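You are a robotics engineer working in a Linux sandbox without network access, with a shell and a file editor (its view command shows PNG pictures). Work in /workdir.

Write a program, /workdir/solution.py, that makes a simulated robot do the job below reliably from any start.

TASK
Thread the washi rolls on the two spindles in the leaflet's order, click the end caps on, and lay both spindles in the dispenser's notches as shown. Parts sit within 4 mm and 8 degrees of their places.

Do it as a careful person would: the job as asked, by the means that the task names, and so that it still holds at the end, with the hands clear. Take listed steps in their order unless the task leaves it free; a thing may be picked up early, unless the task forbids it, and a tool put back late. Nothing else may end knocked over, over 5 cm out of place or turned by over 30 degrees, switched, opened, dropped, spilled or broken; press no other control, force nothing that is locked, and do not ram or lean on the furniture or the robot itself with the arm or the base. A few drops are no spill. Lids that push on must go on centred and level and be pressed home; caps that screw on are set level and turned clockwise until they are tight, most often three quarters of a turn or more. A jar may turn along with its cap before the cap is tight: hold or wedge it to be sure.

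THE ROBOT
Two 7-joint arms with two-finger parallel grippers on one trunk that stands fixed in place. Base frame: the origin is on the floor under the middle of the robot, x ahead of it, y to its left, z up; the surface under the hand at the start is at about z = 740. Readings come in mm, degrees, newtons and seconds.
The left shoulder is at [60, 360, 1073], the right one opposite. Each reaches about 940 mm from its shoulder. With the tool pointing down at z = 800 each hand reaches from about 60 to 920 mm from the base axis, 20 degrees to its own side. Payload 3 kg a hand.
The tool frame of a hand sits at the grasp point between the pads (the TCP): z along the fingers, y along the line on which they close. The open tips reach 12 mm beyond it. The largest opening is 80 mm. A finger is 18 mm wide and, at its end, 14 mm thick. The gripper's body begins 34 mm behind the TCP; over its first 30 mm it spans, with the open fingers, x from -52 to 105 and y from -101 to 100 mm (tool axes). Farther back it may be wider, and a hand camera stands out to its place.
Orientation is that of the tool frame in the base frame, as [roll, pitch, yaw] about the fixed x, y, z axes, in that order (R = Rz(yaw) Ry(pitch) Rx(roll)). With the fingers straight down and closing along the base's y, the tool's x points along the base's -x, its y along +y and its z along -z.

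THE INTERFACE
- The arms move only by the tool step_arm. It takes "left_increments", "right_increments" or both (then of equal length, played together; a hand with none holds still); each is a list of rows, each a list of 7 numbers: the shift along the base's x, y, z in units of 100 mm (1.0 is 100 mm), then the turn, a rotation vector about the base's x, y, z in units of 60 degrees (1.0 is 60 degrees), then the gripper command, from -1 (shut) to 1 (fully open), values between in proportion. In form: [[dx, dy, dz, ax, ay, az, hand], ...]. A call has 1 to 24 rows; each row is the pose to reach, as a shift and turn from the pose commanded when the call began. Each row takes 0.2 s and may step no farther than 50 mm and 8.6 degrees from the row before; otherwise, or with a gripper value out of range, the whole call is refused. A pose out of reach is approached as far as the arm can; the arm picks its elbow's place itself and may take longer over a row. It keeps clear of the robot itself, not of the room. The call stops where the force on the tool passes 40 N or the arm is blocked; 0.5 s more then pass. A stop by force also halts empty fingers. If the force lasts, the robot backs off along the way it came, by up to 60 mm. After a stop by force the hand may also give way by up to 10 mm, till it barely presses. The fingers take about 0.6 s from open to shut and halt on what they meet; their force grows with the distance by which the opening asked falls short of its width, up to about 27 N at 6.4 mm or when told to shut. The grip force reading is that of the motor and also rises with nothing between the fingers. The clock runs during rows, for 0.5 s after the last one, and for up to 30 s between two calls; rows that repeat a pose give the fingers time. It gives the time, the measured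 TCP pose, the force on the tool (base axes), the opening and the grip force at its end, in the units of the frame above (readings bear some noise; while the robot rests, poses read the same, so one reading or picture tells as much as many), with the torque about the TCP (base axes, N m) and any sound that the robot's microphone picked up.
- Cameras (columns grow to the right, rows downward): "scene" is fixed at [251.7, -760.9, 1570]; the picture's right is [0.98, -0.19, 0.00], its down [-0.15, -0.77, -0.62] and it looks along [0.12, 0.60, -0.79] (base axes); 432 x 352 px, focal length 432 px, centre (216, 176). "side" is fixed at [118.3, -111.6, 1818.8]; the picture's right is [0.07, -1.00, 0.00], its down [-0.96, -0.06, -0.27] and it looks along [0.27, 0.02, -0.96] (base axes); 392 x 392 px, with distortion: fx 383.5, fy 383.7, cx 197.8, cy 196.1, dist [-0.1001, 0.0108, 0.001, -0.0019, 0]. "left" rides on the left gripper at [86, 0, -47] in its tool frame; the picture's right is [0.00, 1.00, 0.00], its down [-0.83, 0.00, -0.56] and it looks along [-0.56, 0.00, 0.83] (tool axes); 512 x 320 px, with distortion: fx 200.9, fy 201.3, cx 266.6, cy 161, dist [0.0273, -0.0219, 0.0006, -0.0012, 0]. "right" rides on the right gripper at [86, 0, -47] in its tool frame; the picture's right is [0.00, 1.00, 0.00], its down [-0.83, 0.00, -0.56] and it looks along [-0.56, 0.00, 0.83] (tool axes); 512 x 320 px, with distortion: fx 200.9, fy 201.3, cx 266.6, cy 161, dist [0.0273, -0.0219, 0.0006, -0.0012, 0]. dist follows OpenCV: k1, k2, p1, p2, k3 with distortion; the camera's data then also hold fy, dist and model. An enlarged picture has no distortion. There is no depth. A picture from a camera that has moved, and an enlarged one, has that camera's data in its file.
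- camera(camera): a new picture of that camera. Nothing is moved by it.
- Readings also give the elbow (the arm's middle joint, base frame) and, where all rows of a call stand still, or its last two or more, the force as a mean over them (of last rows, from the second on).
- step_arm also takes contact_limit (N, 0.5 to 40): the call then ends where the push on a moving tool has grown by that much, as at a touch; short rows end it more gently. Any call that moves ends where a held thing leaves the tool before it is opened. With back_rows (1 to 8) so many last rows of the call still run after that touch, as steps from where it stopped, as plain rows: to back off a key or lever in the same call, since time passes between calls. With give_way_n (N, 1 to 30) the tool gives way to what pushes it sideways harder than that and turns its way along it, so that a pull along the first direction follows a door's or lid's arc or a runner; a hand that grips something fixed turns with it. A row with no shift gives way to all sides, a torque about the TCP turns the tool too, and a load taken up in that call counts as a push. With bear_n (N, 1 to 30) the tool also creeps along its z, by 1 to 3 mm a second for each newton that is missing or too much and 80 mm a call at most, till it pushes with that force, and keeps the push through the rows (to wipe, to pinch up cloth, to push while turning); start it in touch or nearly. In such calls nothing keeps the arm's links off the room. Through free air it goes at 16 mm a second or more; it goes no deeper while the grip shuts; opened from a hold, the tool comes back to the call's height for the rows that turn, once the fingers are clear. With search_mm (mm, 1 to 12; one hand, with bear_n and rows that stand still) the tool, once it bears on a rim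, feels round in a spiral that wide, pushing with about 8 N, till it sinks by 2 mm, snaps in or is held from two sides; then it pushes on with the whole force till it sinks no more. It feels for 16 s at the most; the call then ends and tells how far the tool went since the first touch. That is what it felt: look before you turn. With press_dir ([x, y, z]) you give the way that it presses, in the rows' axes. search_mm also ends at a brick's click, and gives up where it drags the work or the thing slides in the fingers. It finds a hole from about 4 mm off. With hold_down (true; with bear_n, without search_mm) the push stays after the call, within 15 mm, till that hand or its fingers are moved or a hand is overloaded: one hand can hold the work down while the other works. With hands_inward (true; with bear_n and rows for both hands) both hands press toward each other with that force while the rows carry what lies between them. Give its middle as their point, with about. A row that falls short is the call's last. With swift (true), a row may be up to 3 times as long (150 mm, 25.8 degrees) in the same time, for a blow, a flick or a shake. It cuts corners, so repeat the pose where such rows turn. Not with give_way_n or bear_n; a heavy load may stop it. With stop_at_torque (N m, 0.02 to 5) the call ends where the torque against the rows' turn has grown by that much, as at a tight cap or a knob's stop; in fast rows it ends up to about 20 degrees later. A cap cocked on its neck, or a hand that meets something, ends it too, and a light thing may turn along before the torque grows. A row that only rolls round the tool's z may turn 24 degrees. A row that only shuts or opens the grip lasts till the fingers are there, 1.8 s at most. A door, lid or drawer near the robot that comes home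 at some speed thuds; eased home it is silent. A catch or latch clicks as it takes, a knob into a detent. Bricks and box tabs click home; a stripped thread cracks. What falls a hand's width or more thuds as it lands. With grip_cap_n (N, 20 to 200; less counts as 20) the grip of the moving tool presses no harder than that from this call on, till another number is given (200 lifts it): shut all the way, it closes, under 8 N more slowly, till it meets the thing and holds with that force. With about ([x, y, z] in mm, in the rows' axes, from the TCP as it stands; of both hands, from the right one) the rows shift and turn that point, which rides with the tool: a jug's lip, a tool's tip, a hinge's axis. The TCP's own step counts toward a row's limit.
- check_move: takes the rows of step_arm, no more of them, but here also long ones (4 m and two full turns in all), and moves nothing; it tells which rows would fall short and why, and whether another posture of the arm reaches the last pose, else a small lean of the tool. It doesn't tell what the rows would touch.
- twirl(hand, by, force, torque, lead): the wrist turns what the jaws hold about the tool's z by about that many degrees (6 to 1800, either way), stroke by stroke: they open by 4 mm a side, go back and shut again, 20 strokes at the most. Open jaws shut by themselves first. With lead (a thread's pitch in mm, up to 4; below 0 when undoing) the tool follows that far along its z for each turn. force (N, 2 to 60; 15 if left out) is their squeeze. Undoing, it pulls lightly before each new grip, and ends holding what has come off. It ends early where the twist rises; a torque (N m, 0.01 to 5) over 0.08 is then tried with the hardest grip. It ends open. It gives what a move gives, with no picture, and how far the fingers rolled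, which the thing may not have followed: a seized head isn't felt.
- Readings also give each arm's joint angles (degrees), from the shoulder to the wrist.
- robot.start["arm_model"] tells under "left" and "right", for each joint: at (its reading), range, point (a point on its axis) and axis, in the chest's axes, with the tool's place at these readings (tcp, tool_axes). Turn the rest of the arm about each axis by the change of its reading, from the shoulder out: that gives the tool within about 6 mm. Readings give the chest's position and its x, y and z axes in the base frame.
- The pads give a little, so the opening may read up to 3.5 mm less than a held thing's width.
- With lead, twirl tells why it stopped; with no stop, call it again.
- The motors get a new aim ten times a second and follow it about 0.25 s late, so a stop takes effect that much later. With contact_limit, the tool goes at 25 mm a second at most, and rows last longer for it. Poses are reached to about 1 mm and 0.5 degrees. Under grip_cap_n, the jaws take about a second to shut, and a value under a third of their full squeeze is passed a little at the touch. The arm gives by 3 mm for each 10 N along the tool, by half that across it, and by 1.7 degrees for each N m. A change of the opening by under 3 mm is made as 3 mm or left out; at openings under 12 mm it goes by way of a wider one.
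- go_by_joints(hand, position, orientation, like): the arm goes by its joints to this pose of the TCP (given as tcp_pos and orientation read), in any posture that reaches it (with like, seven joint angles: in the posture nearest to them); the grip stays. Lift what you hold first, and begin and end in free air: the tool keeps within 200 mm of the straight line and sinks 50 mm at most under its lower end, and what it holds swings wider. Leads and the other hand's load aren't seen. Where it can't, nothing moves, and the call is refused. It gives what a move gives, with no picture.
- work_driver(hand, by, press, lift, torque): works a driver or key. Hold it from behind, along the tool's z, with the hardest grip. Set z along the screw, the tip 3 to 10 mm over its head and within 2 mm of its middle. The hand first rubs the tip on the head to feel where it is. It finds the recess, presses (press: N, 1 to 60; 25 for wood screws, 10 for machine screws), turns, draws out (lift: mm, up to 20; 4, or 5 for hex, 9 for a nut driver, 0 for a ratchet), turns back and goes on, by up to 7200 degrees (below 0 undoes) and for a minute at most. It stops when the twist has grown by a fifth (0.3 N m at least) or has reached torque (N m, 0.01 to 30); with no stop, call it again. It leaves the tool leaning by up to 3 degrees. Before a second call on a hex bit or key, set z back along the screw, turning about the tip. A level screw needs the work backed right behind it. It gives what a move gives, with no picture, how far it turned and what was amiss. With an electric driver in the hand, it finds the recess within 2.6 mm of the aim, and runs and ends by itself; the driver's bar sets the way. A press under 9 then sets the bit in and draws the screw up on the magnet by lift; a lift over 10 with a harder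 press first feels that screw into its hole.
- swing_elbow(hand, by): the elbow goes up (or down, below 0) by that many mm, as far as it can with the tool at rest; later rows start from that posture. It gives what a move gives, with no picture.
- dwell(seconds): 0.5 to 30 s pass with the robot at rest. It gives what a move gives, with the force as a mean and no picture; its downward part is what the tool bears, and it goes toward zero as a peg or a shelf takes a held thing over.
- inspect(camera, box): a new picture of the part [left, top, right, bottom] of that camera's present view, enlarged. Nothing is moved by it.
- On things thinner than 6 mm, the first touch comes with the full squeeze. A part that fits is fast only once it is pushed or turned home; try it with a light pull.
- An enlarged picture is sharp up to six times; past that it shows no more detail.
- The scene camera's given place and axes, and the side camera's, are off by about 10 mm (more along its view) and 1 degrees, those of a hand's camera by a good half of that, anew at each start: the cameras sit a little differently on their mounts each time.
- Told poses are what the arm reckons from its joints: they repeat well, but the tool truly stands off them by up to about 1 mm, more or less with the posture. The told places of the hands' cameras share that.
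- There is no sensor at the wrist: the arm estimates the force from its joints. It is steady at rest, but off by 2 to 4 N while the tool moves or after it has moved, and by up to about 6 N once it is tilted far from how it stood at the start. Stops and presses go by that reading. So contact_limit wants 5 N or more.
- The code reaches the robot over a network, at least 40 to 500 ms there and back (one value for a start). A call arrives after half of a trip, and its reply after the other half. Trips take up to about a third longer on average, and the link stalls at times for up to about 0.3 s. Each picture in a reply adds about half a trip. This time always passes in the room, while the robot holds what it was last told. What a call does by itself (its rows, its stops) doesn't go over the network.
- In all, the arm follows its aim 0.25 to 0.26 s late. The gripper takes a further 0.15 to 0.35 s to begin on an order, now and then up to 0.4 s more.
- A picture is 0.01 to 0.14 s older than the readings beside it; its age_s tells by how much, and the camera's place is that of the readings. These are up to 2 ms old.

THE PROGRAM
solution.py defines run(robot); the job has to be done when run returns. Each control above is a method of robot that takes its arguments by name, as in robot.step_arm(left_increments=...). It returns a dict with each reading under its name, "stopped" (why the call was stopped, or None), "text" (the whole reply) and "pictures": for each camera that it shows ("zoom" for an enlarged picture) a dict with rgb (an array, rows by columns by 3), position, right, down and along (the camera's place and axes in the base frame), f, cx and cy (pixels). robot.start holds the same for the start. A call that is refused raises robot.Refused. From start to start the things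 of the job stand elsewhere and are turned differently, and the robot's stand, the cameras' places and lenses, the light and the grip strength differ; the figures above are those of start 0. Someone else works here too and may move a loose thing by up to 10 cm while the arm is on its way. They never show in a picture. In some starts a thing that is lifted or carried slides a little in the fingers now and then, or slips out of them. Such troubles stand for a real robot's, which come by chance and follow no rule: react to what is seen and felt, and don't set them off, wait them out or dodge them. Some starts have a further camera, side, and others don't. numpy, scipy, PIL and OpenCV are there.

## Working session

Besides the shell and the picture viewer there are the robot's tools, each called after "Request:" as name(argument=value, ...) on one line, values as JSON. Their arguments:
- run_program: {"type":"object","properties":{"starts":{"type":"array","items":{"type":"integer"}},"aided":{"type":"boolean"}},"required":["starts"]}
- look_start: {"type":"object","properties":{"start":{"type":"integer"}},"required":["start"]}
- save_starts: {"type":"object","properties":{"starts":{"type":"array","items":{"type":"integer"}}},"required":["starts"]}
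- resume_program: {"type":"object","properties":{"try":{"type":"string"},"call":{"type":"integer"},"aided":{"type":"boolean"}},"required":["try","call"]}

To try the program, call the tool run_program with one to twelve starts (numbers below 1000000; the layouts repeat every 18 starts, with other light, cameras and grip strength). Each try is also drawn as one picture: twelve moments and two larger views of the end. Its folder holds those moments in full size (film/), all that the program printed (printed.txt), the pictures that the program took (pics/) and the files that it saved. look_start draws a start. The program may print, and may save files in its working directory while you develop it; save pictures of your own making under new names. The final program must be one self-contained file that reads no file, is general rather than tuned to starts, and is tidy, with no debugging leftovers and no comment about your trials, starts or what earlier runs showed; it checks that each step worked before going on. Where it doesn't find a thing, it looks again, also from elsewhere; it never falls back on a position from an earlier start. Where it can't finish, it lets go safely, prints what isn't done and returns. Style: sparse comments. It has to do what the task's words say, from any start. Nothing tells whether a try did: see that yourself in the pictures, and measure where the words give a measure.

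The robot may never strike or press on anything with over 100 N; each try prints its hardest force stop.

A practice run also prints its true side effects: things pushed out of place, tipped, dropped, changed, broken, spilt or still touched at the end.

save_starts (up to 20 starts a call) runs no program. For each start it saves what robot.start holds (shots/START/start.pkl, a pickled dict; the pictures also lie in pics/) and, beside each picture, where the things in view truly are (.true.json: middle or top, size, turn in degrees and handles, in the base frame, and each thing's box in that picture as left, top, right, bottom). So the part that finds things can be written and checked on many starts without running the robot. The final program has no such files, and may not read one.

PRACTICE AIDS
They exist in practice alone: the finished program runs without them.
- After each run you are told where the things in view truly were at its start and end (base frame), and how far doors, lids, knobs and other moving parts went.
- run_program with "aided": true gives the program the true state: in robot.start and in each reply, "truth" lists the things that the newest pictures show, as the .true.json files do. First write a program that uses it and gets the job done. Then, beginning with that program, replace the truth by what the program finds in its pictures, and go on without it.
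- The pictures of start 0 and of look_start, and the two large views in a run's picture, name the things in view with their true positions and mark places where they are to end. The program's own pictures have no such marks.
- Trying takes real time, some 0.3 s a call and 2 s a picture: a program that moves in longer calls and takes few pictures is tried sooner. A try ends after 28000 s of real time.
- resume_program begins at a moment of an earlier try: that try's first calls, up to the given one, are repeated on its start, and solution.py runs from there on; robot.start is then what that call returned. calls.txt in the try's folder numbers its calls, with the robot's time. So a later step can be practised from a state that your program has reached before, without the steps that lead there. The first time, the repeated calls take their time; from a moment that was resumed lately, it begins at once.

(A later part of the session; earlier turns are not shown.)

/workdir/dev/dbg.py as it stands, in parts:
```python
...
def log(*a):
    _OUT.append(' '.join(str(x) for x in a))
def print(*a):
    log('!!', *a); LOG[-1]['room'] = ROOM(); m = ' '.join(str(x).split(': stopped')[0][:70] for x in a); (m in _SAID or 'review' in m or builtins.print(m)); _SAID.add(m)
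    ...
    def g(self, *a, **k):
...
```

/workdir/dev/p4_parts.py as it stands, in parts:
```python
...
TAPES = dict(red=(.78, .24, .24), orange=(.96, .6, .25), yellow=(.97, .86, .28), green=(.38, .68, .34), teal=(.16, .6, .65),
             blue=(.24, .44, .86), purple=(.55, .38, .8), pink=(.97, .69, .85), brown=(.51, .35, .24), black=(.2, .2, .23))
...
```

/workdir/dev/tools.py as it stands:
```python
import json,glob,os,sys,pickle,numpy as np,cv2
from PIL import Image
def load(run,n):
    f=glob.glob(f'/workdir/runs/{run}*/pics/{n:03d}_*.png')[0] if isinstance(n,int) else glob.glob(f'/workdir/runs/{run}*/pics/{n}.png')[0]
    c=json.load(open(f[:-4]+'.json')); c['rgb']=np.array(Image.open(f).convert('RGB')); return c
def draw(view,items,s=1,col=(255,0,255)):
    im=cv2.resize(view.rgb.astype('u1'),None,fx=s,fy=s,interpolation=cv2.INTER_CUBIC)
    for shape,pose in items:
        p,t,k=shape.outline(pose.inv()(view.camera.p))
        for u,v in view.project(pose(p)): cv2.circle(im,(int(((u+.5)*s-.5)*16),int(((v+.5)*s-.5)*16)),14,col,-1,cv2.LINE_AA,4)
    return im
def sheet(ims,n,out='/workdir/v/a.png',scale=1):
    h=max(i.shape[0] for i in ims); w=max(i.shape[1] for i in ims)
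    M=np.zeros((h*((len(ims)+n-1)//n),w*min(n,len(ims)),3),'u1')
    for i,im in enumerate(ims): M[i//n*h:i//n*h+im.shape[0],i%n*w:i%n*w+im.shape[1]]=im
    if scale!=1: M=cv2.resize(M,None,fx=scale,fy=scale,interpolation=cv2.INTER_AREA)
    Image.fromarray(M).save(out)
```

```bash
cd /workdir; cat dev/p7_room.py
```

```text
# ---------------------------------------------------------------- the room

class Part:
    """A thing of the job. Its pose is None while it is held, or has to be looked for."""

    def __init__(self, name, shape):
        self.name, self.shape = name, shape
        self.pose, self.last, self.goal, self.socket = None, None, None, None
        self.count, self.alarms = 0, 0

    def lose(self):
        self.last, self.pose = self.last if self.pose is None else self.pose.p, None

    @property
    def flat(self):
        return self.shape.length < 20

    def sits(self, pose, slack=4):
        return norm(self.pose(self.shape.middle) - pose(self.shape.middle)) < slack and angle(self.pose.axis, pose.axis) < 8


class Room:
    CEILING, LEAFLET_FOOT, LEAFLET_SLOPE, WALL = 134.0, 35.0, 1.37, 590.0

    def __init__(self, mat):
        self.mat = mat
        self.rolls = {colour: Part(f"{colour} roll", ROLL) for colour in TAPES}
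        self.caps, self.sockets, self.spindles = (
            [Part(name, shape) for _ in ORDER] for name, shape in (("cap", CAP), ("socket", SOCKET), ("spindle", SPINDLE)))
        self.dispenser = Part("dispenser", DISPENSER)
        self.parts = [*self.rolls.values(), *self.caps, *self.sockets, *self.spindles, self.dispenser]

    def missing(self, parts=None):
        return [part for part in self.parts if part.pose is None and (parts is None or part in parts)]

    def others(self, *parts):
        return [(other.shape, other.pose) for other in self.parts if other.pose and other not in parts]

    def slabs(self, *parts):
        return [slab for shape, pose in self.others(*parts) for slab in shape.slabs(pose)]

    def ground(self, points):
        return self.mat.p[2] - MAT_THICK * (abs(self.mat.inv()(points)[..., :2]) > MAT_HALF + 3).any(-1)

    def over_leaflet(self, points):
        x, _, z = self.mat.inv()(points).T
        return (z + MAT_THICK - np.minimum((x - MAT_HALF[0] - self.LEAFLET_FOOT) * self.LEAFLET_SLOPE, 275)).min()

    def to_wall(self, points):
        return self.WALL - self.mat.inv()(points)[:, 1].max()

    def clearance(self, points, slabs):
        return min(gap(points, slabs), 0.6 * self.over_leaflet(points), self.to_wall(points))

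    def raised(self, pose, body):
        """The pose, or one above it from which the body clears all that stands on the table."""
        points = pose(body)
        return pose.moved(UP * max(0, self.mat.p[2] + self.CEILING - points[:, 2].min(), 25 - self.over_leaflet(points)))

    def berth(self, side):
        """Where the hand of that side (1 left, -1 right) waits."""
        return Pose([560, self.mat.p[1] + 440 * side - 25, 1060], tool_down(180))

    def rests(self, point):
        """How a flat part may lie near a point: on the board, on the table, or tilted over the board's edge."""
        local = self.mat.inv()(point)
        out = abs(local[:2]) - MAT_HALF
        poses = [Pose([*point[:2], self.mat.p[2] - drop]) for drop, may in ((0, out.max() < 12), (MAT_THICK, out.max() > 10)) if may]
        for i in (0, 1):
            if -14 < out[i] < 32:
                way = self.mat.R[:, i] * np.sign(local[i])
                poses.append(along([*(point - 6 * way)[:2], self.mat.p[2] - 2], UP + 0.42 * way))
        return poses


# ---------------------------------------------------------------- planning

Way = collections.namedtuple("Way", "cost hand tool held width opening")


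def grip_at(height, tilt):
    """The tool's pose in a round part's frame, with the middle of the pads on its axis."""
    R = tool_down(0, tilt)
    return Pose(UP * height - 3 * R[:, 2], R)


def spins(pose, seat):
    """The tool poses, fingers more or less down, that have a round part at that pose when it sits so in the fingers."""
    turns = np.arange(0, 360, 10)
    if not pose.upright:
        level = azimuth(pose.R.T @ np.cross(UP, pose.axis)) - azimuth(seat.R[1])
        turns = [level, level + 180]
    tools = (pose * Pose(R=rot_z(t)) * seat.inv() for t in turns)
    return [tool for tool in tools if tool.axis[2] < -0.55]


def flipped(shape, pose):
    return pose * Pose(UP * shape.length, np.diag([1.0, -1.0, -1.0]))


class Planner:
    """Chooses the hand, the grip and the turn of the wrist for taking a part and putting it somewhere."""
    TILTS = (0, 10, -10, 20, -20, 30, -30, 45, -45)

    def __init__(self, room, hands):
        self.room, self.hands, self.failed = room, hands, []

    def grips(self, part, pose):
        """Height along the part, tilt against it, width there, the fingers' opening and the cost of that grip."""
        if part.flat:
            height, width = part.shape.length / 2, 2 * part.shape.radius
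        else:
            height, width = (86, 28) if not part.count else (106, 10) if part.count < 6 else (84.5, 44)
        grips = [(height, tilt, abs(tilt) / 8) for tilt in self.TILTS]
        if part.count > 5:
            grips = [(height, tilt, abs(tilt + 45) / 8) for tilt in (-45, -37, -53)]
        if not pose.upright:
            places = [(height, 0)] if part.flat else [(54.5, 0), (76, 4), (33, 4)]
            grips = [(h, side * (90 + tilt), cost + abs(tilt) / 8) for h, cost in places for tilt in self.TILTS[:7] for side in (1, -1)] + grips
        return [(h, tilt, width, width + play, cost + extra) for play, extra in ((14, 0), (7, 8)) for h, tilt, cost in grips]

    def cost(self, hand, tool, opening, work, slabs):
        """How awkward it is to come straight down to this tool pose; work and slabs are what it deals with and all else."""
        room, skin = self.room, gripper_skin(opening)
        points = tool(skin)
        if (points[:, 2] - room.ground(points)).min() < 1 or gap(points, work) < 2 or (free := room.clearance(points, slabs)) < 3:
            return np.inf
        strain = hand.arm.strain(tool, room)
        if strain < np.inf:
            strain = max(strain, hand.arm.strain(room.raised(tool.moved(50 * UP), skin), room))
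        eye, sight = (tool * hand.lens.camera).p + 25 * UP, tool([[0, 0, 0], [15, 0, 0]])
        blind = gap(np.linspace(sight, [eye] * 2, 12).reshape(-1, 3), slabs) == 0
        across = max(0, -hand.side * room.mat.inv()(tool.p)[1] - 130) / 25
        tried = sum(norm(tool.p - other.p) < 15 and angle(tool.R[:, 0], other.R[:, 0]) < 25 for other in self.failed)
        return strain + max(0, 12 - free) + 10 * abs(tool.R[2, 1]) + 8 * blind + across + 10 * tried

    def best(self, hand, tools, opening, work, slabs):
        tools = sorted(tools, key=lambda tool: abs(wrap(azimuth(tool.R[:, 0]) - hand.inward(tool.p))))
        best = (np.inf, None)
        for tool in tools:
            if 120 < norm((tool.p - 210 * tool.axis - hand.arm.shoulder)[:2]) < 850:
                best = min(best, (self.cost(hand, tool, opening, work, slabs), tool), key=lambda t: t[0])
            if best[0] < 0.8:
                break
        return best

    def clear_of_ground(self, tool, opening, slabs):
        """The pose raised, by a little at most, so that the fingertips clear what the part lies on."""
        tips = tool(gripper_skin(opening)[gripper_skin(opening)[:, 2] > 11])
        lift = np.clip((self.room.ground(tips) + 2 - tips[:, 2]).max(), 0, 11)
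        return tool.moved(UP * next((z for z in (lift, lift + 3, lift + 6) if z < 12 and gap(tips + z * UP, slabs) > 3), lift))

    def put(self, hand, part, seat, width, target, base=None):
        """The best tool pose for having the part at the target."""
        work = part.shape.slabs(target) + (base.shape.slabs(base.pose) if base else [])
        return self.best(hand, spins(target, seat), width + 10, work, self.room.slabs(part, base))

    def move(self, part, pose, target, base=None, known=None):
        """The best way to take a part so that it can be put at the target. known keeps what holds for other targets too."""
        best, known, slabs = Way(np.inf, *[None] * 5), {} if known is None else known, self.room.slabs(part)
        poses = [pose, flipped(part.shape, pose)] if part.flat and not pose.upright else [pose]
        for hand in sorted(self.hands, key=lambda h: max(norm(q.p - h.arm.shoulder) for q in (pose, target))):
            for i, ((height, tilt, width, opening, cost), held) in enumerate(itertools.product(self.grips(part, pose), poses)):
                seat = grip_at(height, tilt).inv()
                if cost + 1.5 < best.cost and known.get((hand, i), [0])[0] < best.cost and spins(target, seat):
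                    if (hand, i) not in known:
                        tools = [self.clear_of_ground(tool, opening, slabs) for tool in spins(held, seat)]
                        known[hand, i] = self.best(hand, tools, opening, part.shape.slabs(held), slabs)
                    taking, tool = known[hand, i]
                    if cost + taking < best.cost:
                        putting, _ = self.put(hand, part, tool.inv() * held, width, target, base)
                        best = min(best, Way(cost + taking + putting, hand, tool, held, width, opening), key=lambda way: way.cost)
        return best

    def press(self, spindle):
        """The hand and tool pose with the fingertips 6 mm over a spindle's cap, either side of its pin."""
        best, over = (np.inf,), spindle.pose * Pose(UP * (SHOULDER + CAP.length + 7))
        for tilt, hand in itertools.product(self.TILTS[:5], self.hands):
            R = tool_down(0, tilt)
            tips = Pose(-R @ [-9 * np.sign(tilt), 0, 12], R)
            cost, tool = self.best(hand, spins(over, tips.inv()), 16, [], self.room.slabs(spindle))
            best = min(best, (cost + abs(tilt) / 3 - 2 * (not hand.parked), hand, tool), key=lambda t: t[0])
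            if best[0] < 2:
                break
        return best

    def spots(self, part, pose, near):
        """Free places on the board for a part, the best first. A spindle is laid; a flat part on its rim is left to tip over."""
        room, slabs, spots = self.room, self.room.slabs(part), []
        for x, y in itertools.product((0, -35, 35, -70, 70, -105, 105), np.arange(-360, 361, 40)):
            p = room.mat([x, y, 0])
            if not part.flat:
                axes = [unit(heading(a) - 0.08 * UP * (not part.count)) for a in np.arange(0, 360, 30)]
                poses = [along(p + UP * part.shape.radius - (BALANCE - 15) * heading(azimuth(a)) - 15 * a, a) for a in axes]
            elif pose.upright:
                poses = [Pose(p)]
            else:
                poses = [along(p + UP * 0.6 * part.shape.radius, UP + 0.75 * heading(a)) for a in (0, 90, 180, 270)]
            for spot in poses:
                if (free := gap(spot(part.shape.skin), slabs)) > 22:
                    spots.append((norm((p - near)[:2]) / 100 + max(0, 70 - free) / 10 + abs(x) / 45 + 2 * abs(spot.axis[1]), spot))
        return [spot for _, spot in sorted(spots, key=lambda t: t[0])]

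    def relay(self, part, target, base, worth):
        """The way to take a part to a free spot from which it can go to the target, and that spot, if that costs less than worth."""
        best, known = (worth, None, None), {}
        for tried, spot in enumerate(self.spots(part, part.pose, (part.pose.p + target.p) / 2)):
            if (way := self.move(part, part.pose, spot, known=known)).cost < best[0]:
                onward = self.move(part, Pose(spot.p) if part.flat else spot, target, base)
                best = min(best, (way.cost + onward.cost, way, spot), key=lambda t: t[0])
            if best[1] and best[0] < 6 + tried / 3:
                break
        return best[1:]
```

```bash
cd /workdir; cat dev/p8_job.py
```

```text
# ---------------------------------------------------------------- looking round

class Scout:
    """Moves the hands through the free air over the table, and finds the parts with their cameras."""
    LOOKOUTS = (((0, 200, 0), (-40, 330, 0), (70, 90, 0), (-70, 40, 0)),
                ((90, 320, -45), (-130, 220, 45), (120, 170, 50), (20, 40, -55), (-60, 420, 20), (-190, 90, 0)))
    SIGHTS = ((95, 30, 200, 0), (95, -10, 300, 0), (40, 10, 200, 0), (20, 20, 280, 0.75),
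              (-20, 20, 280, -0.75), (-40, -10, 200, 0), (-95, 30, 300, 0), (-95, 0, 200, 0))

    def __init__(self, robot):
        self.rig = Rig(robot)
        self.hands = self.rig.hands
        mat, score = find_mat([View(robot.start["pictures"][name]) for name in ("scene", "left", "right")])
        self.room, self.sure = Room(mat), score > 0.25

    def cross(self, hand, goal):
        body = hand.body()
        hand.rise(self.room.raised(hand.aim, body).p[2])
        path = [self.room.raised(pose, body) for pose in hand.route(self.room.raised(goal, body))]
        if stopped := hand.follow(path[1:]):
            raise Trouble(f"the {hand.name} hand stopped on its way: {stopped}")
        hand.lift_elbow()

    def park(self, hand):
        if not hand.parked:
            self.cross(hand, self.room.berth(hand.side))
            hand.straighten()
            hand.parked = True

    def fly(self, hand, goal):
        """To a pose, or as near above it as is clear of everything, with the other hand out of the way."""
        self.park(self.hands[hand is self.hands[0]])
        self.cross(hand, goal)

    def visit(self, hand, point, distance, sides, pitches=(30, 20, 10, 0, -10), aside=0.0):
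        """Takes the camera to where it sees the point, if it can get there."""
        for pose in hand.viewpoints(point, distance, sides, pitches, self.room.mat.p[2] + 150, aside):
            if self.room.clearance(pose(hand.body()), []) > 20 and hand.arm.strain(pose, self.room) < 8:
                self.fly(hand, pose)
                return True
        return False

    def close_ups(self, shape, pose):
        """Enlarged pictures of a place, from one side after the other."""
        middle = pose(shape.middle)
        for hand in sorted(self.hands, key=lambda hand: norm(middle - hand.arm.shoulder) + 150 * hand.parked):
            for turned in (55, -55, 0):
                sides = [hand.inward(middle) + turned * k for k in (1, 1.5, 0.5)]
                if self.visit(hand, middle, 200, sides, (10, 0, 20, -10, 30)) and (view := hand.zoom(pose(shape.skin), 22)):
                    yield view

    def lookouts(self, hands):
        return [(hand, self.room.mat([x, y * hand.side, 0]), 180 + lean * hand.side)
                for places in self.LOOKOUTS for hand in hands for x, y, lean in places]

    def find_board(self):
        views = []
        for hand, y in itertools.product(self.hands, (300, 100)):
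            self.cross(hand, Pose([560, y * hand.side, 1100], tool_down(180, 20)))
            views.append(hand.picture())
            self.cross(hand, Pose([560, 330 * hand.side, 1100], tool_down(180)))
        self.room.mat, score = find_mat(views + [View(self.rig.call("camera", camera="scene")["pictures"]["scene"])])
        if score < 0.2:
            raise Trouble("the board wasn't found")

    def calibrate(self, hand):
        """Finds how the camera sits on the hand from one roll seen from many sides. Gives its height and a wide picture."""
        mat = self.room.mat
        for _, point, side in self.lookouts([hand]):
            if not self.visit(hand, point, 330, [side]):
                continue
            wide = hand.picture()
            discs = [p for score, p in find_discs(wide, mat) if score > 0.45]
            for p in sorted(discs, key=lambda p: norm(p - point) + 300 * (abs(mat.inv()(p)[:2]) > MAT_HALF - 40).any())[:5]:
                views = [hand.zoom(p, 45)]
                roll, score = fit(views, ROLL, Pose(p), (10, 10, 10, 4, 4, 1), (8, 5, 3, 1.5, 0.8)) if views[0] else (None, 0)
                if score > 0.55:
                    inward = hand.inward(p)
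                    for turned, pitch, distance, aside in self.SIGHTS:
                        pitches = sorted((30, 20, 10, 0, -10), key=lambda other: abs(other - pitch))
                        if self.visit(hand, p, distance, [inward + turned, inward + 0.6 * turned], pitches, aside):
                            views.append(hand.zoom(p + 8 * UP, 45))
                    roll, error = calibrate(hand.mount, [view for view in views if view], roll)
                    if error < 0.8 and angle(roll.axis, UP) < 5:
                        return roll.p[2], wide
                    break
        raise Trouble(f"the {hand.name} camera couldn't be calibrated")

    def review(self, hand, *spared):
        """Takes a wide picture and forgets the place of whatever is no longer there."""
        view, room = hand.picture(), self.room
        for part in room.parts:
            if part.pose and part.alarms < 3 and part not in (*room.sockets, *spared):
                others = room.others(part)
                if absent(view, part.shape, part.pose, others) and (zoom := hand.zoom(part.pose(part.shape.skin), 14)):
                    if fit([zoom], part.shape, part.pose, (8, 8, 4, 4, 4, 4), (8, 5, 3, 1.5, 0.8), others)[1] < 0.3:
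                        part.alarms += 1
                        part.lose()
        return view

    def confirm(self, hand, shape, pose, others, slack):
        """Where a part is seen near a pose, from here or from elsewhere; None if it isn't."""
        here = [hand.zoom(pose(shape.skin), 14)] if hand else []
        for view in itertools.chain(filter(None, here), itertools.islice(self.close_ups(shape, pose), 2)):
            seen, score = fit([view], shape, pose, (2, 2, 2, 2, 2, 2), (3, 2, 1, 0.8), others)
            if score > 0.4 and norm(seen(shape.middle) - pose(shape.middle)) < slack:
                return seen
        return None

    def identify(self, hand, point):
        """Zooms in on something round and notes which part it is."""
        room, reaches = self.room, (8, 5, 3, 1.5, 0.8)
        view, others = hand.zoom(point + 8 * UP, 42), room.others()
        if not view:
            return
        pose, score = best_fit([view], ROLL, room.rests(point), reaches, others)
        if score > 0.5:
            misfits = tape_misfits(view, pose, others)
            kind = [room.rolls[min(misfits, key=misfits.get)]]
        else:
            blue = face_colour(view, Pose(point), 12, 11)[2] / np.median(view.rgb[..., 2])
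            kind = room.caps if blue > 1.15 else room.sockets if blue < 0.75 else []
            pose, score = best_fit([view], kind[0].shape, room.rests(point), reaches, others) if kind else (None, 0)
        kind = [part for part in kind if part in room.parts and (part.pose is None or part not in room.sockets)]
        if kind and score > 0.5:
            min(kind, key=lambda part: norm(part.pose.p - point) if part.pose else 0).pose = pose

    def find_wood(self, views):
        room, reaches = self.room, (12, 8, 5, 3, 1.5)

        def settle(part, poses, reaches):
            near = sorted(views, key=lambda view: -view.scale(poses[0].p) * view.holds(view.project(poses[0].p), 20))[:4]
            pose, score = best_fit(near, part.shape, poses, reaches, room.others(), enough=0.6)
            if score > 0.45:
                part.pose = pose

        if room.dispenser.pose is None:
            settle(room.dispenser, find_dispenser(views, room.mat), reaches)
        if any(not part.count for part in room.missing(room.spindles)):
            for pose in find_spindles(views, room.mat):
                lost = [part for part in room.missing(room.spindles) if not part.count]
                if lost and gap(pose([UP * 30]), room.slabs()) > 10:
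                    settle(min(lost, key=lambda part: 0 if part.last is None else norm(part.last - pose.p)), [pose], reaches[2:])

    def recover(self, part, views, tried):
        """Looks for a part that may lie any way up, or on other things."""
        room, shape, others = self.room, part.shape, self.room.others()
        places = room.mat(np.random.default_rng(len(views)).uniform([-215, -540, 0], [190, 540, 110], (300000, 3)))
        places = places[norm((places - part.last)[:, :2], axis=1) < 60 * len(views)]
        for other in tried:
            places = places[norm(places - other, axis=1) > 35]
        guess, merit = find_fallen(views, [strangeness(view, room.mat, others) for view in views], shape, places[:32000])
        if merit < 0.15:
            return
        tried.append(guess(shape.middle))
        zooms = list(itertools.islice(self.close_ups(shape, guess), 2))
        axes = [guess.axis, -guess.axis]
        if part.flat:
            axes = [guess.axis, UP, *(unit(heading(a) + rise * UP) for rise in (2.2, 0.7, 0) for a in range(0, 360, 60))]
        starts = [along(tried[-1] + axis * (z - shape.length / 2), axis) for z in (0, 7, -7) for axis in axes]
        pose, score = best_fit(zooms, shape, starts, (10, 6, 4, 2, 1, 0.8), others, (8, 8, 8, 15, 15, 15), 0.7)
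        if score > 0.45:
            if shape is ROLL:
                view = max(zooms, key=lambda view: abs(unit(view.camera.p - pose.p) @ pose.axis))
                misfits = tape_misfits(view, pose if (view.camera.p - pose.p) @ pose.axis > 0 else flipped(shape, pose), others)
                part = room.rolls[min((colour for colour in misfits if room.rolls[colour] in room.missing()), key=misfits.get)]
            part.pose = flipped(shape, pose) if part.flat and pose.axis[2] < 0 else pose

    def check_goals(self):
        """A missing part that was last near where it should go may have got there."""
        for part in self.room.missing():
            if part.goal and part.goal[0].pose:
                goal = part.goal[0].pose * part.goal[1]
                if norm((goal(part.shape.middle) - part.last)[:2]) < 110:
                    part.pose = self.confirm(None, part.shape, goal, self.room.others(), 4)

    def search(self):
        """Looks from place after place until every part's pose is known."""
        room, views, tried = self.room, [], []
        self.check_goals()
        lookouts = self.lookouts(self.hands)
        if lasts := [part.last for part in room.missing() if part.last is not None]:
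            lookouts.sort(key=lambda t: norm((t[1] - lasts[0])[:2]) + 0.2 * norm(t[0].arm.shoulder - lasts[0]))
        for hand, point, side in lookouts:
            if not room.missing():
                break
            if not self.visit(hand, point, 330, [side]):
                continue
            views.append(self.review(hand))
            for _, p in find_discs(views[-1], room.mat):
                known = gap(p[None] + 5 * UP, room.slabs()) < 5 or views[-1].hidden(p[None] + 13 * UP, room.others())[0]
                if not known and room.mat.inv()(p)[0] < MAT_HALF[0] + 70:
                    self.identify(hand, p)
            if len(views) >= 3:
                self.find_wood(views)
                for part in room.missing():
                    if part.pose is None and part.last is not None and part is not room.dispenser:
                        self.recover(part, views, tried)
        if room.missing():
            raise Trouble("not found: " + ", ".join(part.name for part in room.missing()))
        return views

    def survey(self):
        if not self.sure:
            self.find_board()
        heights, views = zip(*(self.calibrate(hand) for hand in self.hands[::-1]))
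        mat, level = find_mat(views)[0], (20, 20, 0.01, 0.01, 0.01, 2)
        mat.p[2] = np.mean(heights)
        self.room.mat = fit(views, MAT, mat, level, (10, 5, 2))[0]
        self.room.mat = fit([*views, *self.search()], MAT, self.room.mat, level, (10, 5, 2))[0]

    def measure(self, hand, part):
        """Takes a part's pose anew from close by."""
        others = self.room.others(part) + ([(hand.part.shape, hand.load)] if hand.part else [])
        view = hand.zoom(part.pose(part.shape.skin), 10)
        starts = [part.pose] + [part.pose.moved(7 * heading(a)) for a in (0, 90, 180, 270)]
        pose, score = best_fit([view], part.shape, starts, (4, 2, 1, 0.8), others, enough=0.55) if view else (None, 0)
        if score < 0.35:
            if part not in self.room.sockets:
                part.lose()
            raise Trouble(f"the {part.name} isn't where it was")
        part.pose = pose
        return view

    def measure_load(self, hand):
        """Takes the pose of the held part in the fingers anew."""
        load, R = hand.load, hand.pose.R
        view = hand.zoom(load(hand.part.shape.skin), 12)
        grasp = Pose(hand.pose.p)
        starts = [grasp.nudged(np.r_[R @ [x, 0, z], tilt * R[:, 1]]) * grasp.inv() * load
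                  for tilt in (0, 12, -12, 25, -25) for x, z in ((0, 0), (0, 6), (6, 0), (-6, 0), (0, -6))]
        pose, score = best_fit([view], hand.part.shape, starts, (4, 2, 1, 0.8), self.room.others(), (4, 4, 4, 7, 7, 7), 0.58)
        if score < 0.35:
            raise Trouble(f"the {hand.part.name} can't be made out in the fingers")
        hand.seat = hand.pose.inv() * pose


# ---------------------------------------------------------------- the job

class Job(Scout):
    def __init__(self, robot):
        super().__init__(robot)
        self.planner = Planner(self.room, self.hands)

    def lower(self, hand, pose, early=0):
        """Down to a pose; a touch is borne only on the last millimetres (early)."""
        if stopped := hand.feel(pose):
            if norm(hand.pose.p - pose.p) > early:
                self.planner.failed.append(pose)
                raise Trouble(f"the {hand.name} hand met something on its way down: {stopped}")
            hand.move(hand.aim.moved(1.5 * UP))

    def take(self, part, way):
        _, hand, tool, held, width, opening = way
        part.pose, seat, hand.opening = held, tool.inv() * held, opening
        self.fly(hand, tool.moved(40 * UP))
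        self.review(hand, part)
        if self.room.missing():
            raise Trouble("something has been moved")
        slabs = self.room.slabs(part)
        for height in (22, 0):
            view = self.measure(hand, part)
            tool = self.planner.clear_of_ground(part.pose * seat.inv(), opening, slabs)
            if self.room.clearance(tool(hand.body()), slabs) < 1:
                raise Trouble(f"there is no room at the {part.name}")
            if part.shape is ROLL and part.pose.upright:
                misfits = tape_misfits(view, part.pose, self.room.others(part))
                if self.room.rolls[min(misfits, key=misfits.get)] is not part:
                    part.lose()
                    raise Trouble(f"this isn't the {part.name}")
            self.lower(hand, tool.moved(height * UP), 0 if height else 10)
        hand.grip(0)
        pose = part.pose
        part.lose()
        if not width - 5 < hand.width < width + 3:
            self.planner.failed.append(tool)
            raise Trouble(f"the fingers missed the {part.name}")
        hand.part, hand.seat, hand.span = part, hand.pose.inv() * pose, width
        hand.move(hand.aim.moved(20 * UP), 10)

    def release(self, hand):
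        part, pose = hand.part, hand.load
        hand.part, part.pose = None, pose
        hand.grip(hand.span + 10)
        hand.move(hand.aim.moved(20 * UP), 10)
        hand.rise(self.room.raised(hand.aim, hand.body()).p[2])

    def set_down(self, hand, spot):
        part = hand.part
        tool = self.planner.put(hand, part, hand.seat, hand.span, spot)[1]
        if tool is None:
            raise Trouble(f"the {part.name} can't be set down there")
        self.fly(hand, tool)
        with contextlib.suppress(Trouble):
            self.measure_load(hand)
        self.lower(hand, hand.placing(spot.moved(12 * UP)), 25)
        hand.feel(hand.placing(spot.moved(-3 * UP)), 6, 3)
        self.release(hand)
        if part.flat and angle(spot.axis, UP) > 5:
            part.lose()

    def shift(self, part, target, base, worth):
        way, spot = self.planner.relay(part, target, base, worth)
        if way:
            self.take(part, way)
            self.set_down(way.hand, spot)
            self.search()

    def fetch(self, part, target, base):
        """Picks a part up in a grip that suits the target, by way of a stop on the board if there is no good one."""
        way = self.planner.move(part, part.pose, target, base)
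        if way.cost > 25:
            self.shift(part, target, base, min(way.cost - 8, 80))
            way = self.planner.move(part, part.pose, target, base)
        if way.cost == np.inf:
            raise Trouble(f"the {part.name} is out of reach")
        self.take(part, way)
        return way.hand

    def insert(self, part, base, place, entry, slack):
        """Brings a part to a place in the base's frame, straight down from entry (mm) above it, and lets go."""
        hand = self.fetch(part, base.pose * place, base)
        tool = self.planner.put(hand, part, hand.seat, hand.span, base.pose * place, base)[1]
        if tool is None:
            raise Trouble(f"the {part.name} is badly held")
        self.fly(hand, tool.moved((entry + 12) * UP))
        for _ in range(4):
            for _ in range(2):
                self.measure_load(hand)
                self.measure(hand, base)
                self.lower(hand, hand.placing((base.pose * place).moved(entry * UP)))
            target = base.pose * place
            hand.feel(hand.placing(target.moved(-1.5 * UP)), 7, 4)
            self.measure_load(hand)
            if (hand.load(part.shape.middle) - target(part.shape.middle))[2] < slack:
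                self.release(hand)
                return hand
            hand.move(hand.placing(target.moved(entry * UP)), 8)
        raise Trouble(f"the {part.name} didn't go in")

    def bring(self, part, base, place, entry, slack, fall=0):
        """Sees to it that a part is at a place in the base's frame; it is let go fall (mm) above it."""
        part.goal, hand = (base, place), None
        if not part.sits(base.pose * place, slack + 1):
            hand = self.insert(part, base, place.moved(fall * UP), entry - fall, slack)
        if base is self.room.dispenser and hand:
            self.measure(hand, base)
        part.lose()
        part.pose = self.confirm(hand, part.shape, base.pose * place, self.room.others(), slack + 0.5)
        if part.pose is None:
            raise Trouble(f"the {part.name} isn't seen in its place")

    def clear_sockets(self):
        """Moves aside what couldn't be gripped once the spindles stand in the sockets."""
        room, standins = self.room, [Part("stand-in", loaded(5)) for _ in ORDER]
        for standin, socket in zip(standins, room.sockets):
            standin.pose = socket.pose
        for part in [*room.rolls.values(), *room.caps]:
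            if min(norm(part.pose.p - socket.pose.p) for socket in room.sockets) < 130:
                room.parts += standins
                cost = self.planner.move(part, part.pose, part.pose).cost
                del room.parts[-len(standins):]
                if cost > 24:
                    self.shift(part, part.pose, None, 80)

    def stand(self, spindle):
        if not spindle.sits(spindle.socket.pose):
            self.bring(spindle, spindle.socket, Pose(), 15, 3)

    def add(self, spindle, part):
        self.room.parts.remove(part)
        spindle.count += 1
        spindle.shape = loaded(spindle.count)

    def thread(self, spindle, roll):
        self.stand(spindle)
        rest = FLANGE_TOP + ROLL.length * spindle.count
        self.bring(roll, spindle, Pose(UP * rest), 121 - rest, 3.5, max(77 - rest, 3))
        self.add(spindle, roll)

    def cap(self, spindle):
        room = self.room
        if spindle.count < 6:
            self.stand(spindle)
            top = spindle.pose(UP * SHOULDER)
            cap = min((cap for cap in room.caps if cap in room.parts), key=lambda cap: norm(cap.pose.p - top))
            self.rig.sounds = ""
            self.bring(cap, spindle, Pose(UP * SHOULDER), 26, 5)
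            self.add(spindle, cap)
        for force in (26, 34, 38):
            if "snap" in self.rig.sounds:
                return
            cost, *plan = self.planner.press(spindle)
            if cost == np.inf:
                raise Trouble("the cap is out of reach")
            hand, tool = plan
            hand.opening, grip = 16.0, spindle.pose.inv() * tool
            self.fly(hand, tool)
            self.measure(hand, spindle)
            self.lower(hand, spindle.pose * grip)
            hand.feel((spindle.pose * grip).moved(-24 * UP), force, 2)
            hand.move(spindle.pose * grip, 8)
        if "snap" not in self.rig.sounds:
            raise Trouble("the cap didn't click")

    def lay(self, spindle, notch):
        self.bring(spindle, self.room.dispenser, along(np.array(notch) - [BALANCE, 0, 0], [1, 0, 0]), 37, 3)

    def let_go(self):
        """Empties both hands and lifts them clear."""
        for hand in self.hands:
            if part := hand.part:
                for spot in self.planner.spots(part, hand.load, hand.pose.p):
                    if hand.part and self.planner.put(hand, part, hand.seat, hand.span, spot)[0] < 25:
                        self.set_down(hand, spot)
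            if not hand.parked:
                hand.grip(max(hand.opening, hand.width + 10))
                hand.rise(self.room.raised(hand.aim, hand.body()).p[2])

    def attempt(self, step, *arguments):
        for tries in range(8):
            try:
                if tries:
                    self.let_go()
                self.search()
                return step(*arguments)
            except Trouble as trouble:
                print(trouble)
        raise Trouble("too many tries")

    def steps(self):
        room = self.room
        middle = np.mean([room.rolls[colour].pose.p for colour in ORDER[0]], 0)
        sockets = sorted(room.sockets, key=lambda socket: norm(socket.pose.p - middle))
        spindles = sorted(room.spindles, key=lambda spindle: spindle.pose.p @ (sockets[1].pose.p - sockets[0].pose.p))
        steps = [("clearing the sockets", self.clear_sockets)]
        for spindle, socket in zip(spindles, sockets):
            spindle.socket = socket
            steps.append(("standing a spindle in its socket", self.stand, spindle))
        for spindle, colours in zip(spindles, ORDER):
            steps += [(f"threading the {colour} roll", self.thread, spindle, room.rolls[colour]) for colour in colours]
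            steps.append((f"the cap after the {colours[-1]} roll", self.cap, spindle))
        for spindle, notch, row in zip(spindles, NOTCHES, ("front", "back")):
            steps.append((f"laying the {row} spindle", self.lay, spindle, notch))
        return steps + [("checking the front spindle", self.lay, spindles[0], NOTCHES[0])]


def run(robot):
    job, steps = Job(robot), [("the whole job",)]
    try:
        job.survey()
        steps = job.steps()
        while steps:
            job.attempt(*steps[0][1:])
            steps.pop(0)
    except (Trouble, robot.Refused) as trouble:
        print(f"Stopped: {trouble}. Not done: {'; '.join(step[0] for step in steps)}.")
    try:
        job.let_go()
        for hand in job.hands:
            job.park(hand)
    except (Trouble, robot.Refused) as trouble:
        print(f"The hands couldn't be parked: {trouble}")
```

```bash
cd /workdir; cat dev/dbg.py dev/torture.py dev/env.py dev/t_sc.py dev/t_ly.py; ls runs; nproc
```

```text
import pickle, traceback, sys, time as _time, builtins
np.set_printoptions(precision=1, suppress=True, linewidth=200)
LOG = []
TAG = ['']
_OUT, _SAID = [], set()
def log(*a):
    _OUT.append(' '.join(str(x) for x in a))
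def print(*a):
    log('!!', *a); LOG[-1]['room'] = ROOM(); m = ' '.join(str(x).split(': stopped')[0][:70] for x in a); (m in _SAID or 'review' in m or builtins.print(m)); _SAID.add(m)
_call = Rig.call
def _logged(self, control, **a):
    r = _call(self, control, **a)
    self.n = getattr(self, 'n', 0) + 1
    if 'time_s' in r:
        h = a.get('hand') or ('left' if 'left_increments' in a else 'right')
        extra = {k: v for k, v in r.items() if not k.startswith(('left', 'right', 'chest', 'stop')) and k not in ('text', 'pictures', 'time_s', 'truth')}
        seen = self.__dict__.setdefault('seen', {})
        extra = {k: v for k, v in extra.items() if k == 'heard' or seen.get(k) != v}; seen.update(extra)
        log(f"   #{self.n}{'' if control == 'step_arm' else control[0]} {h[0]} t{r['time_s']:.0f} {r[h+'_tcp_pos']} {[round(v) for v in r[h+'_orientation']]} Fz{r[h+'_force'][2]} w{r[h+'_grip_width']} J{[int(j) for j in r[h+'_joint angles']]}", (r['stopped'] or '').replace('the force on the tool changed by as much as was asked','TOUCH').split('; the commanded')[0][:200], extra or '')
    elif control in ('camera', 'inspect'):
        h = next((x for x in self.hands if x.name == a['camera']), None)
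        if h:
            LOG.append(dict(tag=TAG[0], hand=h.name, n=self.n, pose=(h.pose.p, h.pose.R), aim=(h.aim.p, h.aim.R), width=h.width, mount=(h.mount[0].p, h.mount[0].R), zoom=control == 'inspect', truth=r.get('truth'), fits=[]))
        else:
            LOG.append(dict(tag='fixed', n=self.n, fits=[]))
    return r
Rig.call = _logged
def _name(shape):
    for k in ('ROLL', 'CAP', 'SOCKET', 'SPINDLE', 'DISPENSER', 'MAT'):
        if globals()[k] is shape: return k
    return next((f'L{n}' for n in range(7) if loaded(n) is shape), '?')
_fit = fit
def fit(views, shape, pose, *a, **k):
    q, s = _fit(views, shape, pose, *a, **k)
    if LOG: LOG[-1]['fits'].append((_name(shape), q.p, q.R, s, pose.p, pose.R))
    if TAG[0] != 'review' or s < .4:
        log(f"      fit {TAG[0]} pic{len(LOG)-1} {_name(shape)} {q.p} ax{q.axis*57.3} d{q.p-pose.p} s={s:.2f}")
    return q, s
def _trace(cls, name, show=lambda a, r: '', tag=False, pre=True):
    f = getattr(cls, name)
    def g(self, *a, **k):
        old = TAG[0]; t = _time.process_time()
        if tag: TAG[0] = name
        if pre: log('>', name, *[x.name for x in a if hasattr(x, 'name')])
        try:
            r = f(self, *a, **k)
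        finally:
            TAG[0] = old
        if (s := show(a, r)) and old != 'relay': log('  <', name, s, f'cpu{_time.process_time()-t:.1f}')
        return r
    setattr(cls, name, g)
for _n in ('thread', 'cap', 'lay', 'stand', 'take', 'set_down', 'shift', 'release', 'clear_sockets'): _trace(Job, _n)
for _n in ('review', 'identify', 'find_wood', 'measure', 'measure_load', 'confirm', 'recover'): _trace(Scout, _n, tag=True, pre=False)
_ff = find_fallen
def find_fallen(views, fields, shape, places):
    q, m = _ff(views, fields, shape, places)
    log(f'      fallen {_name(shape)} views{len(views)} mid{q(shape.middle)} ax{q.axis*57.3} merit {m:.2f}')
    LOG[-1].setdefault('fallen', []).append((_name(shape), q.p, q.R, m, [v.k for v in views], ROOM()))
    return q, m
_JOB = []
ROOM = lambda: dict(mat=(_JOB[0].room.mat.p, _JOB[0].room.mat.R), parts=[(x.name, _name(x.shape), x.pose and (x.pose.p, x.pose.R), x.last) for x in _JOB[0].room.parts])
_init = Job.__init__
def _i(self, robot): _JOB[:] = [self]; _init(self, robot)
Job.__init__ = _i
_vi = View.__init__
def _v(self, *a, **k): _vi(self, *a, **k); self.k = len(LOG) - 1
View.__init__ = _v
_att = Job.attempt
def _a(self, step, *a):
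    LOG[-1]['room'] = ROOM()
    return _att(self, step, *a)
Job.attempt = _a
_trace(Scout, 'calibrate', lambda a, r: f'{r[0]:.1f} {Pose().offset(a[0].mount[0])}', tag=True)
_trace(Planner, 'relay', lambda a, r: f'{a[0].name} ' + (f'cost {r[0][0]:.1f} {r[0][1].name} spot {r[1].p} {r[1].axis}' if r[0] else 'none'), tag=True, pre=False)
_trace(Planner, 'move', lambda a, r: f'{a[0].name} cost {r[0]:.1f}' + (f' {r[1].name} side {azimuth(r[2].R[:,0]):.0f} pitch {np.degrees(np.arcsin(r[2].R[2,0])):.0f}' if r[1] else ''), pre=False)
_tm = tape_misfits
def tape_misfits(view, pose, others=()):
    m = _tm(view, pose, others); o = sorted(m, key=m.get)
    tape, core = (face_colour(view, pose, r, 15, others) for r in (19.3, 15.75))
    log(f'      tape {TAG[0]} {o[0]} {m[o[0]]:.2f} {o[1]} {m[o[1]]:.2f} tape{tape} core{core} at{pose.p}')
    return m
_lose = Part.lose
def _l(self):
    if TAG[0] == 'review': print('review lost', self.name, self.pose.p, f'pic{len(LOG)-1}')
    _lose(self)
Part.lose = _l
_run = run
def run(robot):
    t = _time.time(); c = _time.process_time()
    try:
        _run(robot)
    except Exception:
        log(traceback.format_exc()); builtins.print(traceback.format_exc()[-600:])
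    pickle.dump(LOG, open('views.pkl', 'wb'))
    open('log.txt', 'w').write('\n'.join(_OUT) + '\n')
    builtins.print('wall', round(_time.time() - t), 'cpu', round(_time.process_time() - c), 'pics', len(LOG))

_rng, _dropped = np.random.default_rng(), {}
_call2 = Rig.call
def _torture(self, control, **a):
    hand = next((h for h in self.hands if h.part and f'{h.name}_increments' in a), None)
    if hand and 'contact_limit' not in a:
        key = f'{hand.name}_increments'; rows = a[key]; part = hand.part
        tag = (id(part), part.count)
        chance = .12 if part.flat else .35
        if len(rows) > 3 and _dropped.get(tag, 0) < (2 if part.count else 1) and _rng.random() < chance:
            _dropped[tag] = _dropped.get(tag, 0) + 1
            k = _rng.integers(0, len(rows) - 2)
            rows = rows[:k] + [r[:6] + [(hand.span + 16) / 40 - 1] for r in rows[k:k + 5]]
            log('!! DROP', part.name, part.count)
            _call2(self, control, **{key: rows})
            r = _call2(self, control, **{key: [[0] * 6 + [rows[-1][6]]] * 3})
            return dict(r, stopped='the held thing left the tool')
    return _call2(self, control, **a)
Rig.call = _torture
import sys; sys.path.insert(0,'/workdir/dev')
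from tools import *
for _f in sorted(glob.glob('/workdir/dev/p[0-9]_*.py')): exec(compile(open(_f).read(),_f,'exec'))
np.set_printoptions(precision=2,suppress=True,linewidth=170)
def shot(i): return pickle.load(open(f'/workdir/shots/{i}/start.pkl','rb'))
def truth(i):
    T={}
    for f in glob.glob(f'/workdir/shots/{i}/pics/*.true.json'):
        for t in json.load(open(f))['things']: T[(t['name'],tuple(t['centre']))]=t
    return list(T.values())
def rundir(run): return sorted(glob.glob(f'/workdir/runs/{run}*'))[0]
class Log:
    """pictures of a run as Views"""
    def __init__(s,run):
        s.dir=rundir(run); s.meta=pickle.load(open(s.dir+'/views.pkl','rb'))
        s.files=[f for f in sorted(glob.glob(s.dir+'/pics/*.png'),key=lambda f:int(os.path.basename(f).split('_')[0])) if not os.path.basename(f).startswith('000')]
    def pic(s,k):
        f=s.files[k] if isinstance(k,int) else f'{s.dir}/pics/000_{k}.png'
        c=json.load(open(f[:-4]+'.json')); c['rgb']=np.array(Image.open(f).convert('RGB')); return c
    def view(s,k,mount=None):
        m=s.meta[k]; g=gripper_boxes(m['width'])
        return View(s.pic(k),mount or [Pose(*m['mount'])],Pose(*m['pose'])(finger_corners(m['width'])))
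    def tagged(s,tag,hand=None): return [k for k,m in enumerate(s.meta) if m['tag']==tag and (hand is None or m['hand']==hand)]

def shape_of(n): return loaded(int(n[1])) if n[0]=='L' and n[1].isdigit() else globals()[n]
def show(run,ks,n=3,s=1,last=1):
    L=Log(run); ims=[]
    for k in ks:
        fits=L.meta[k]['fits']; fits=sorted(fits,key=lambda f:-f[3])[:last] if last else []
        im=draw(L.view(k),[(shape_of(f[0]),Pose(f[1],f[2])) for f in fits],s)
        cv2.putText(im,f"{k} {L.meta[k]['tag']} "+' '.join(f'{f[0]}:{f[3]:.2f}' for f in fits),(4,14),0,.5,(255,255,0),1); ims.append(im)
    sheet(ims,n)

def job_of(run,k=-1):
    """a Job with the room as logged"""
    L=Log(run); room=[m['room'] for m in L.meta if 'room' in m][k]
    class R: pass
    r=R(); r.start=shot(int(L.dir.split('start')[-1])%18); job=Job(r); job.room.mat=Pose(*room['mat'])
    pool=list(job.room.parts); job.room.parts=[]
    for name,sh,pose,last in room['parts']:
        p=next(x for x in pool if x.name==name); pool.remove(p); job.room.parts.append(p)
        p.shape=shape_of(sh); p.count=int(sh[1]) if sh[0]=='L' else 0; p.pose=pose and Pose(*pose); p.last=last
    return job
exec(open('env.py').read())
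import collections,re
pat=sys.argv[1]
S=collections.defaultdict(list); tapes=[]
for d in sorted(glob.glob(f'/workdir/runs/{pat}*')):
    L=Log(os.path.basename(d))
    for k,m in enumerate(L.meta):
        if m['tag'] in('measure','measure_load','confirm') and m['fits']:
            f=max(m['fits'],key=lambda f:f[3]); S[m['tag'],f[0] if f[0][0]!='L' or f[0]=='L6' else 'Ln'].append((round(f[3],2),d.split('start')[-1],k,len(m['fits'])))
    for l in open(d+'/log.txt'):
        if g:=re.match(r'\s+tape \w* (\w+) (\S+) (\w+) (\S+)',l): tapes.append((round(float(g[4])-float(g[2]),2),g[1],g[3],d.split('start')[-1]))
for k,v in sorted(S.items()): v.sort(); print(k,len(v),'med',v[len(v)//2][0],' '.join(f'{a}@{b}/{c}x{n}' for a,b,c,n in v[:6]))
print(sorted(tapes)[:8])
exec(open('env.py').read())
import time
for run in ('010_start3','010_start4','010_start5','010_start6'):
    job=job_of(run); room=job.room; pl=job.planner
    s=next(s for s in room.spindles if not s.pose.upright)
    k=max(room.sockets,key=lambda k:min(norm(k.pose.p-x.pose.p) for x in room.spindles if x is not s))
    t=time.time(); plan,spot=pl.relay(s,k.pose,k,80)
    print(run,plan and (plan[0],plan[1].name,room.mat.inv()(spot.p),spot.axis,pl.move(s,spot,k.pose,k)[0]),time.time()-t)
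    r=room.rolls['green']; r.pose=along(r.pose.p+22*UP,heading(40)); tg=k.pose*Pose(UP*77)
    t=time.time(); print('  rim',pl.move(r,r.pose,tg,k)[0],end=' '); plan,spot=pl.relay(r,tg,k,80); print(plan and (plan[0],plan[2].axis,spot.axis),time.time()-t)
002_start0
003_start0
004_start0
005_start0
006_start0
006_start4
007_start0
008_start0
009_start1
009_start2
009_start3
009_start4
010_start3
010_start4
010_start5
010_start6
011_start10
011_start3
011_start4
011_start5
011_start6
011_start7
011_start8
011_start9
2
```

```bash
cd /workdir/dev; cat > t_col2.py <<'E'
exec(open('env.py').read())
import re,collections
D=collections.defaultdict(list)
for d in sorted(glob.glob('/workdir/runs/01[01]*')+glob.glob('/workdir/runs/009*')):
    if not os.path.exists(d+'/log.txt'): continue
    for l in open(d+'/log.txt'):
        if g:=re.match(r'\s+tape (\w*) (\w+) (\S+) (\w+) (\S+) tape\[(.*?)\] core\[(.*?)\]',l):
            D[g[2]].append((os.path.basename(d),g[1],float(g[3]),g[4],float(g[5]),np.array(g[6].split(),float),np.array(g[7].split(),float)))
for c in TAPES:
    v=D[c]; r=np.array([x[5]/(x[6]+1) for x in v])
    print(c,len(v),'med',np.median(r,0),'min',r.min(0),'max',r.max(0))
    for x in sorted(v,key=lambda x:x[4]-x[2])[:3 if c in('orange','yellow','purple','pink') else 1]: print('    ',*x)
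pickle.dump(dict(D),open('tapes.pkl','wb'))
E
python3 t_col2.py
```

```text
red 36 med [0.79 0.25 0.24] min [0.75 0.16 0.13] max [0.85 0.3  0.3 ]
     010_start4 identify 0.13 brown 0.39 [188.3  67.3  61. ] [234.  227.7 210.4]
orange 58 med [0.97 0.58 0.22] min [0.86 0.49 0.13] max [1.03 0.77 0.38]
     009_start1 identify 0.25 yellow 0.25 [254.9 196.3  96.4] [255.  255.  253.1]
     011_start8 identify 0.25 yellow 0.3 [221.6 166.2  91.4] [224.3 235.2 239.3]
     011_start8 identify 0.2 yellow 0.28 [254.9 175.8  89.2] [255.  255.  251.7]
yellow 36 med [0.99 0.88 0.31] min [0.96 0.84 0.18] max [1.01 0.95 0.45]
     011_start8 identify 0.29 orange 0.39 [213.5 212.9 102.2] [213.7 226.7 228.5]
     011_start7  0.28 orange 0.39 [118.2  93.8  16.7] [118.1 110.6  92.7]
     009_start3 identify 0.23 orange 0.35 [254.8 239.1 100.1] [255.  254.9 244.3]
green 36 med [0.41 0.69 0.37] min [0.3  0.63 0.24] max [0.5  0.79 0.44]
     011_start3 identify 0.14 brown 0.54 [122.3 183.3  97.3] [254.3 254.  234.5]
teal 39 med [0.17 0.6  0.65] min [0.08 0.52 0.57] max [0.26 0.67 0.7 ]
     010_start3 identify 0.24 blue 0.38 [ 63.9 162.1 160.7] [253.9 251.4 234.1]
blue 43 med [0.24 0.43 0.85] min [0.12 0.33 0.82] max [0.41 0.61 0.98]
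     009_start2  0.34 teal 0.51 [13.1 34.7 73.2] [105.3 103.3  88.4]
purple 44 med [0.53 0.38 0.81] min [0.46 0.31 0.75] max [0.72 0.52 0.89]
     011_start3 identify 0.19 pink 0.27 [184.5 133.3 228. ] [255.  254.5 254.8]
     009_start3 identify 0.16 pink 0.29 [172.9 125.4 214.3] [255.  254.5 251.8]
     010_start3 identify 0.14 pink 0.31 [168.9 121.9 209.2] [255.  254.3 246.1]
pink 39 med [0.98 0.7  0.86] min [0.97 0.64 0.81] max [1.07 0.86 0.94]
     011_start7  0.07 purple 0.44 [112.7  72.8  80.3] [112.4 113.1  95.5]
     011_start3 identify 0.14 purple 0.52 [255. 219. 240.] [255.  254.8 254.6]
     009_start2  0.05 purple 0.44 [135.7  90.6 104.7] [137.  139.1 125.7]
brown 34 med [0.54 0.36 0.25] min [0.45 0.25 0.13] max [0.69 0.47 0.32]
     009_start2  0.3 red 0.46 [47.8 26.7 11.7] [105.1 105.5  92.5]
black 37 med [0.22 0.23 0.26] min [0.1  0.1  0.11] max [0.33 0.35 0.35]
     009_start3 identify 0.24 brown 0.43 [84.2 81.5 83.7] [255.  254.8 253.7]
```

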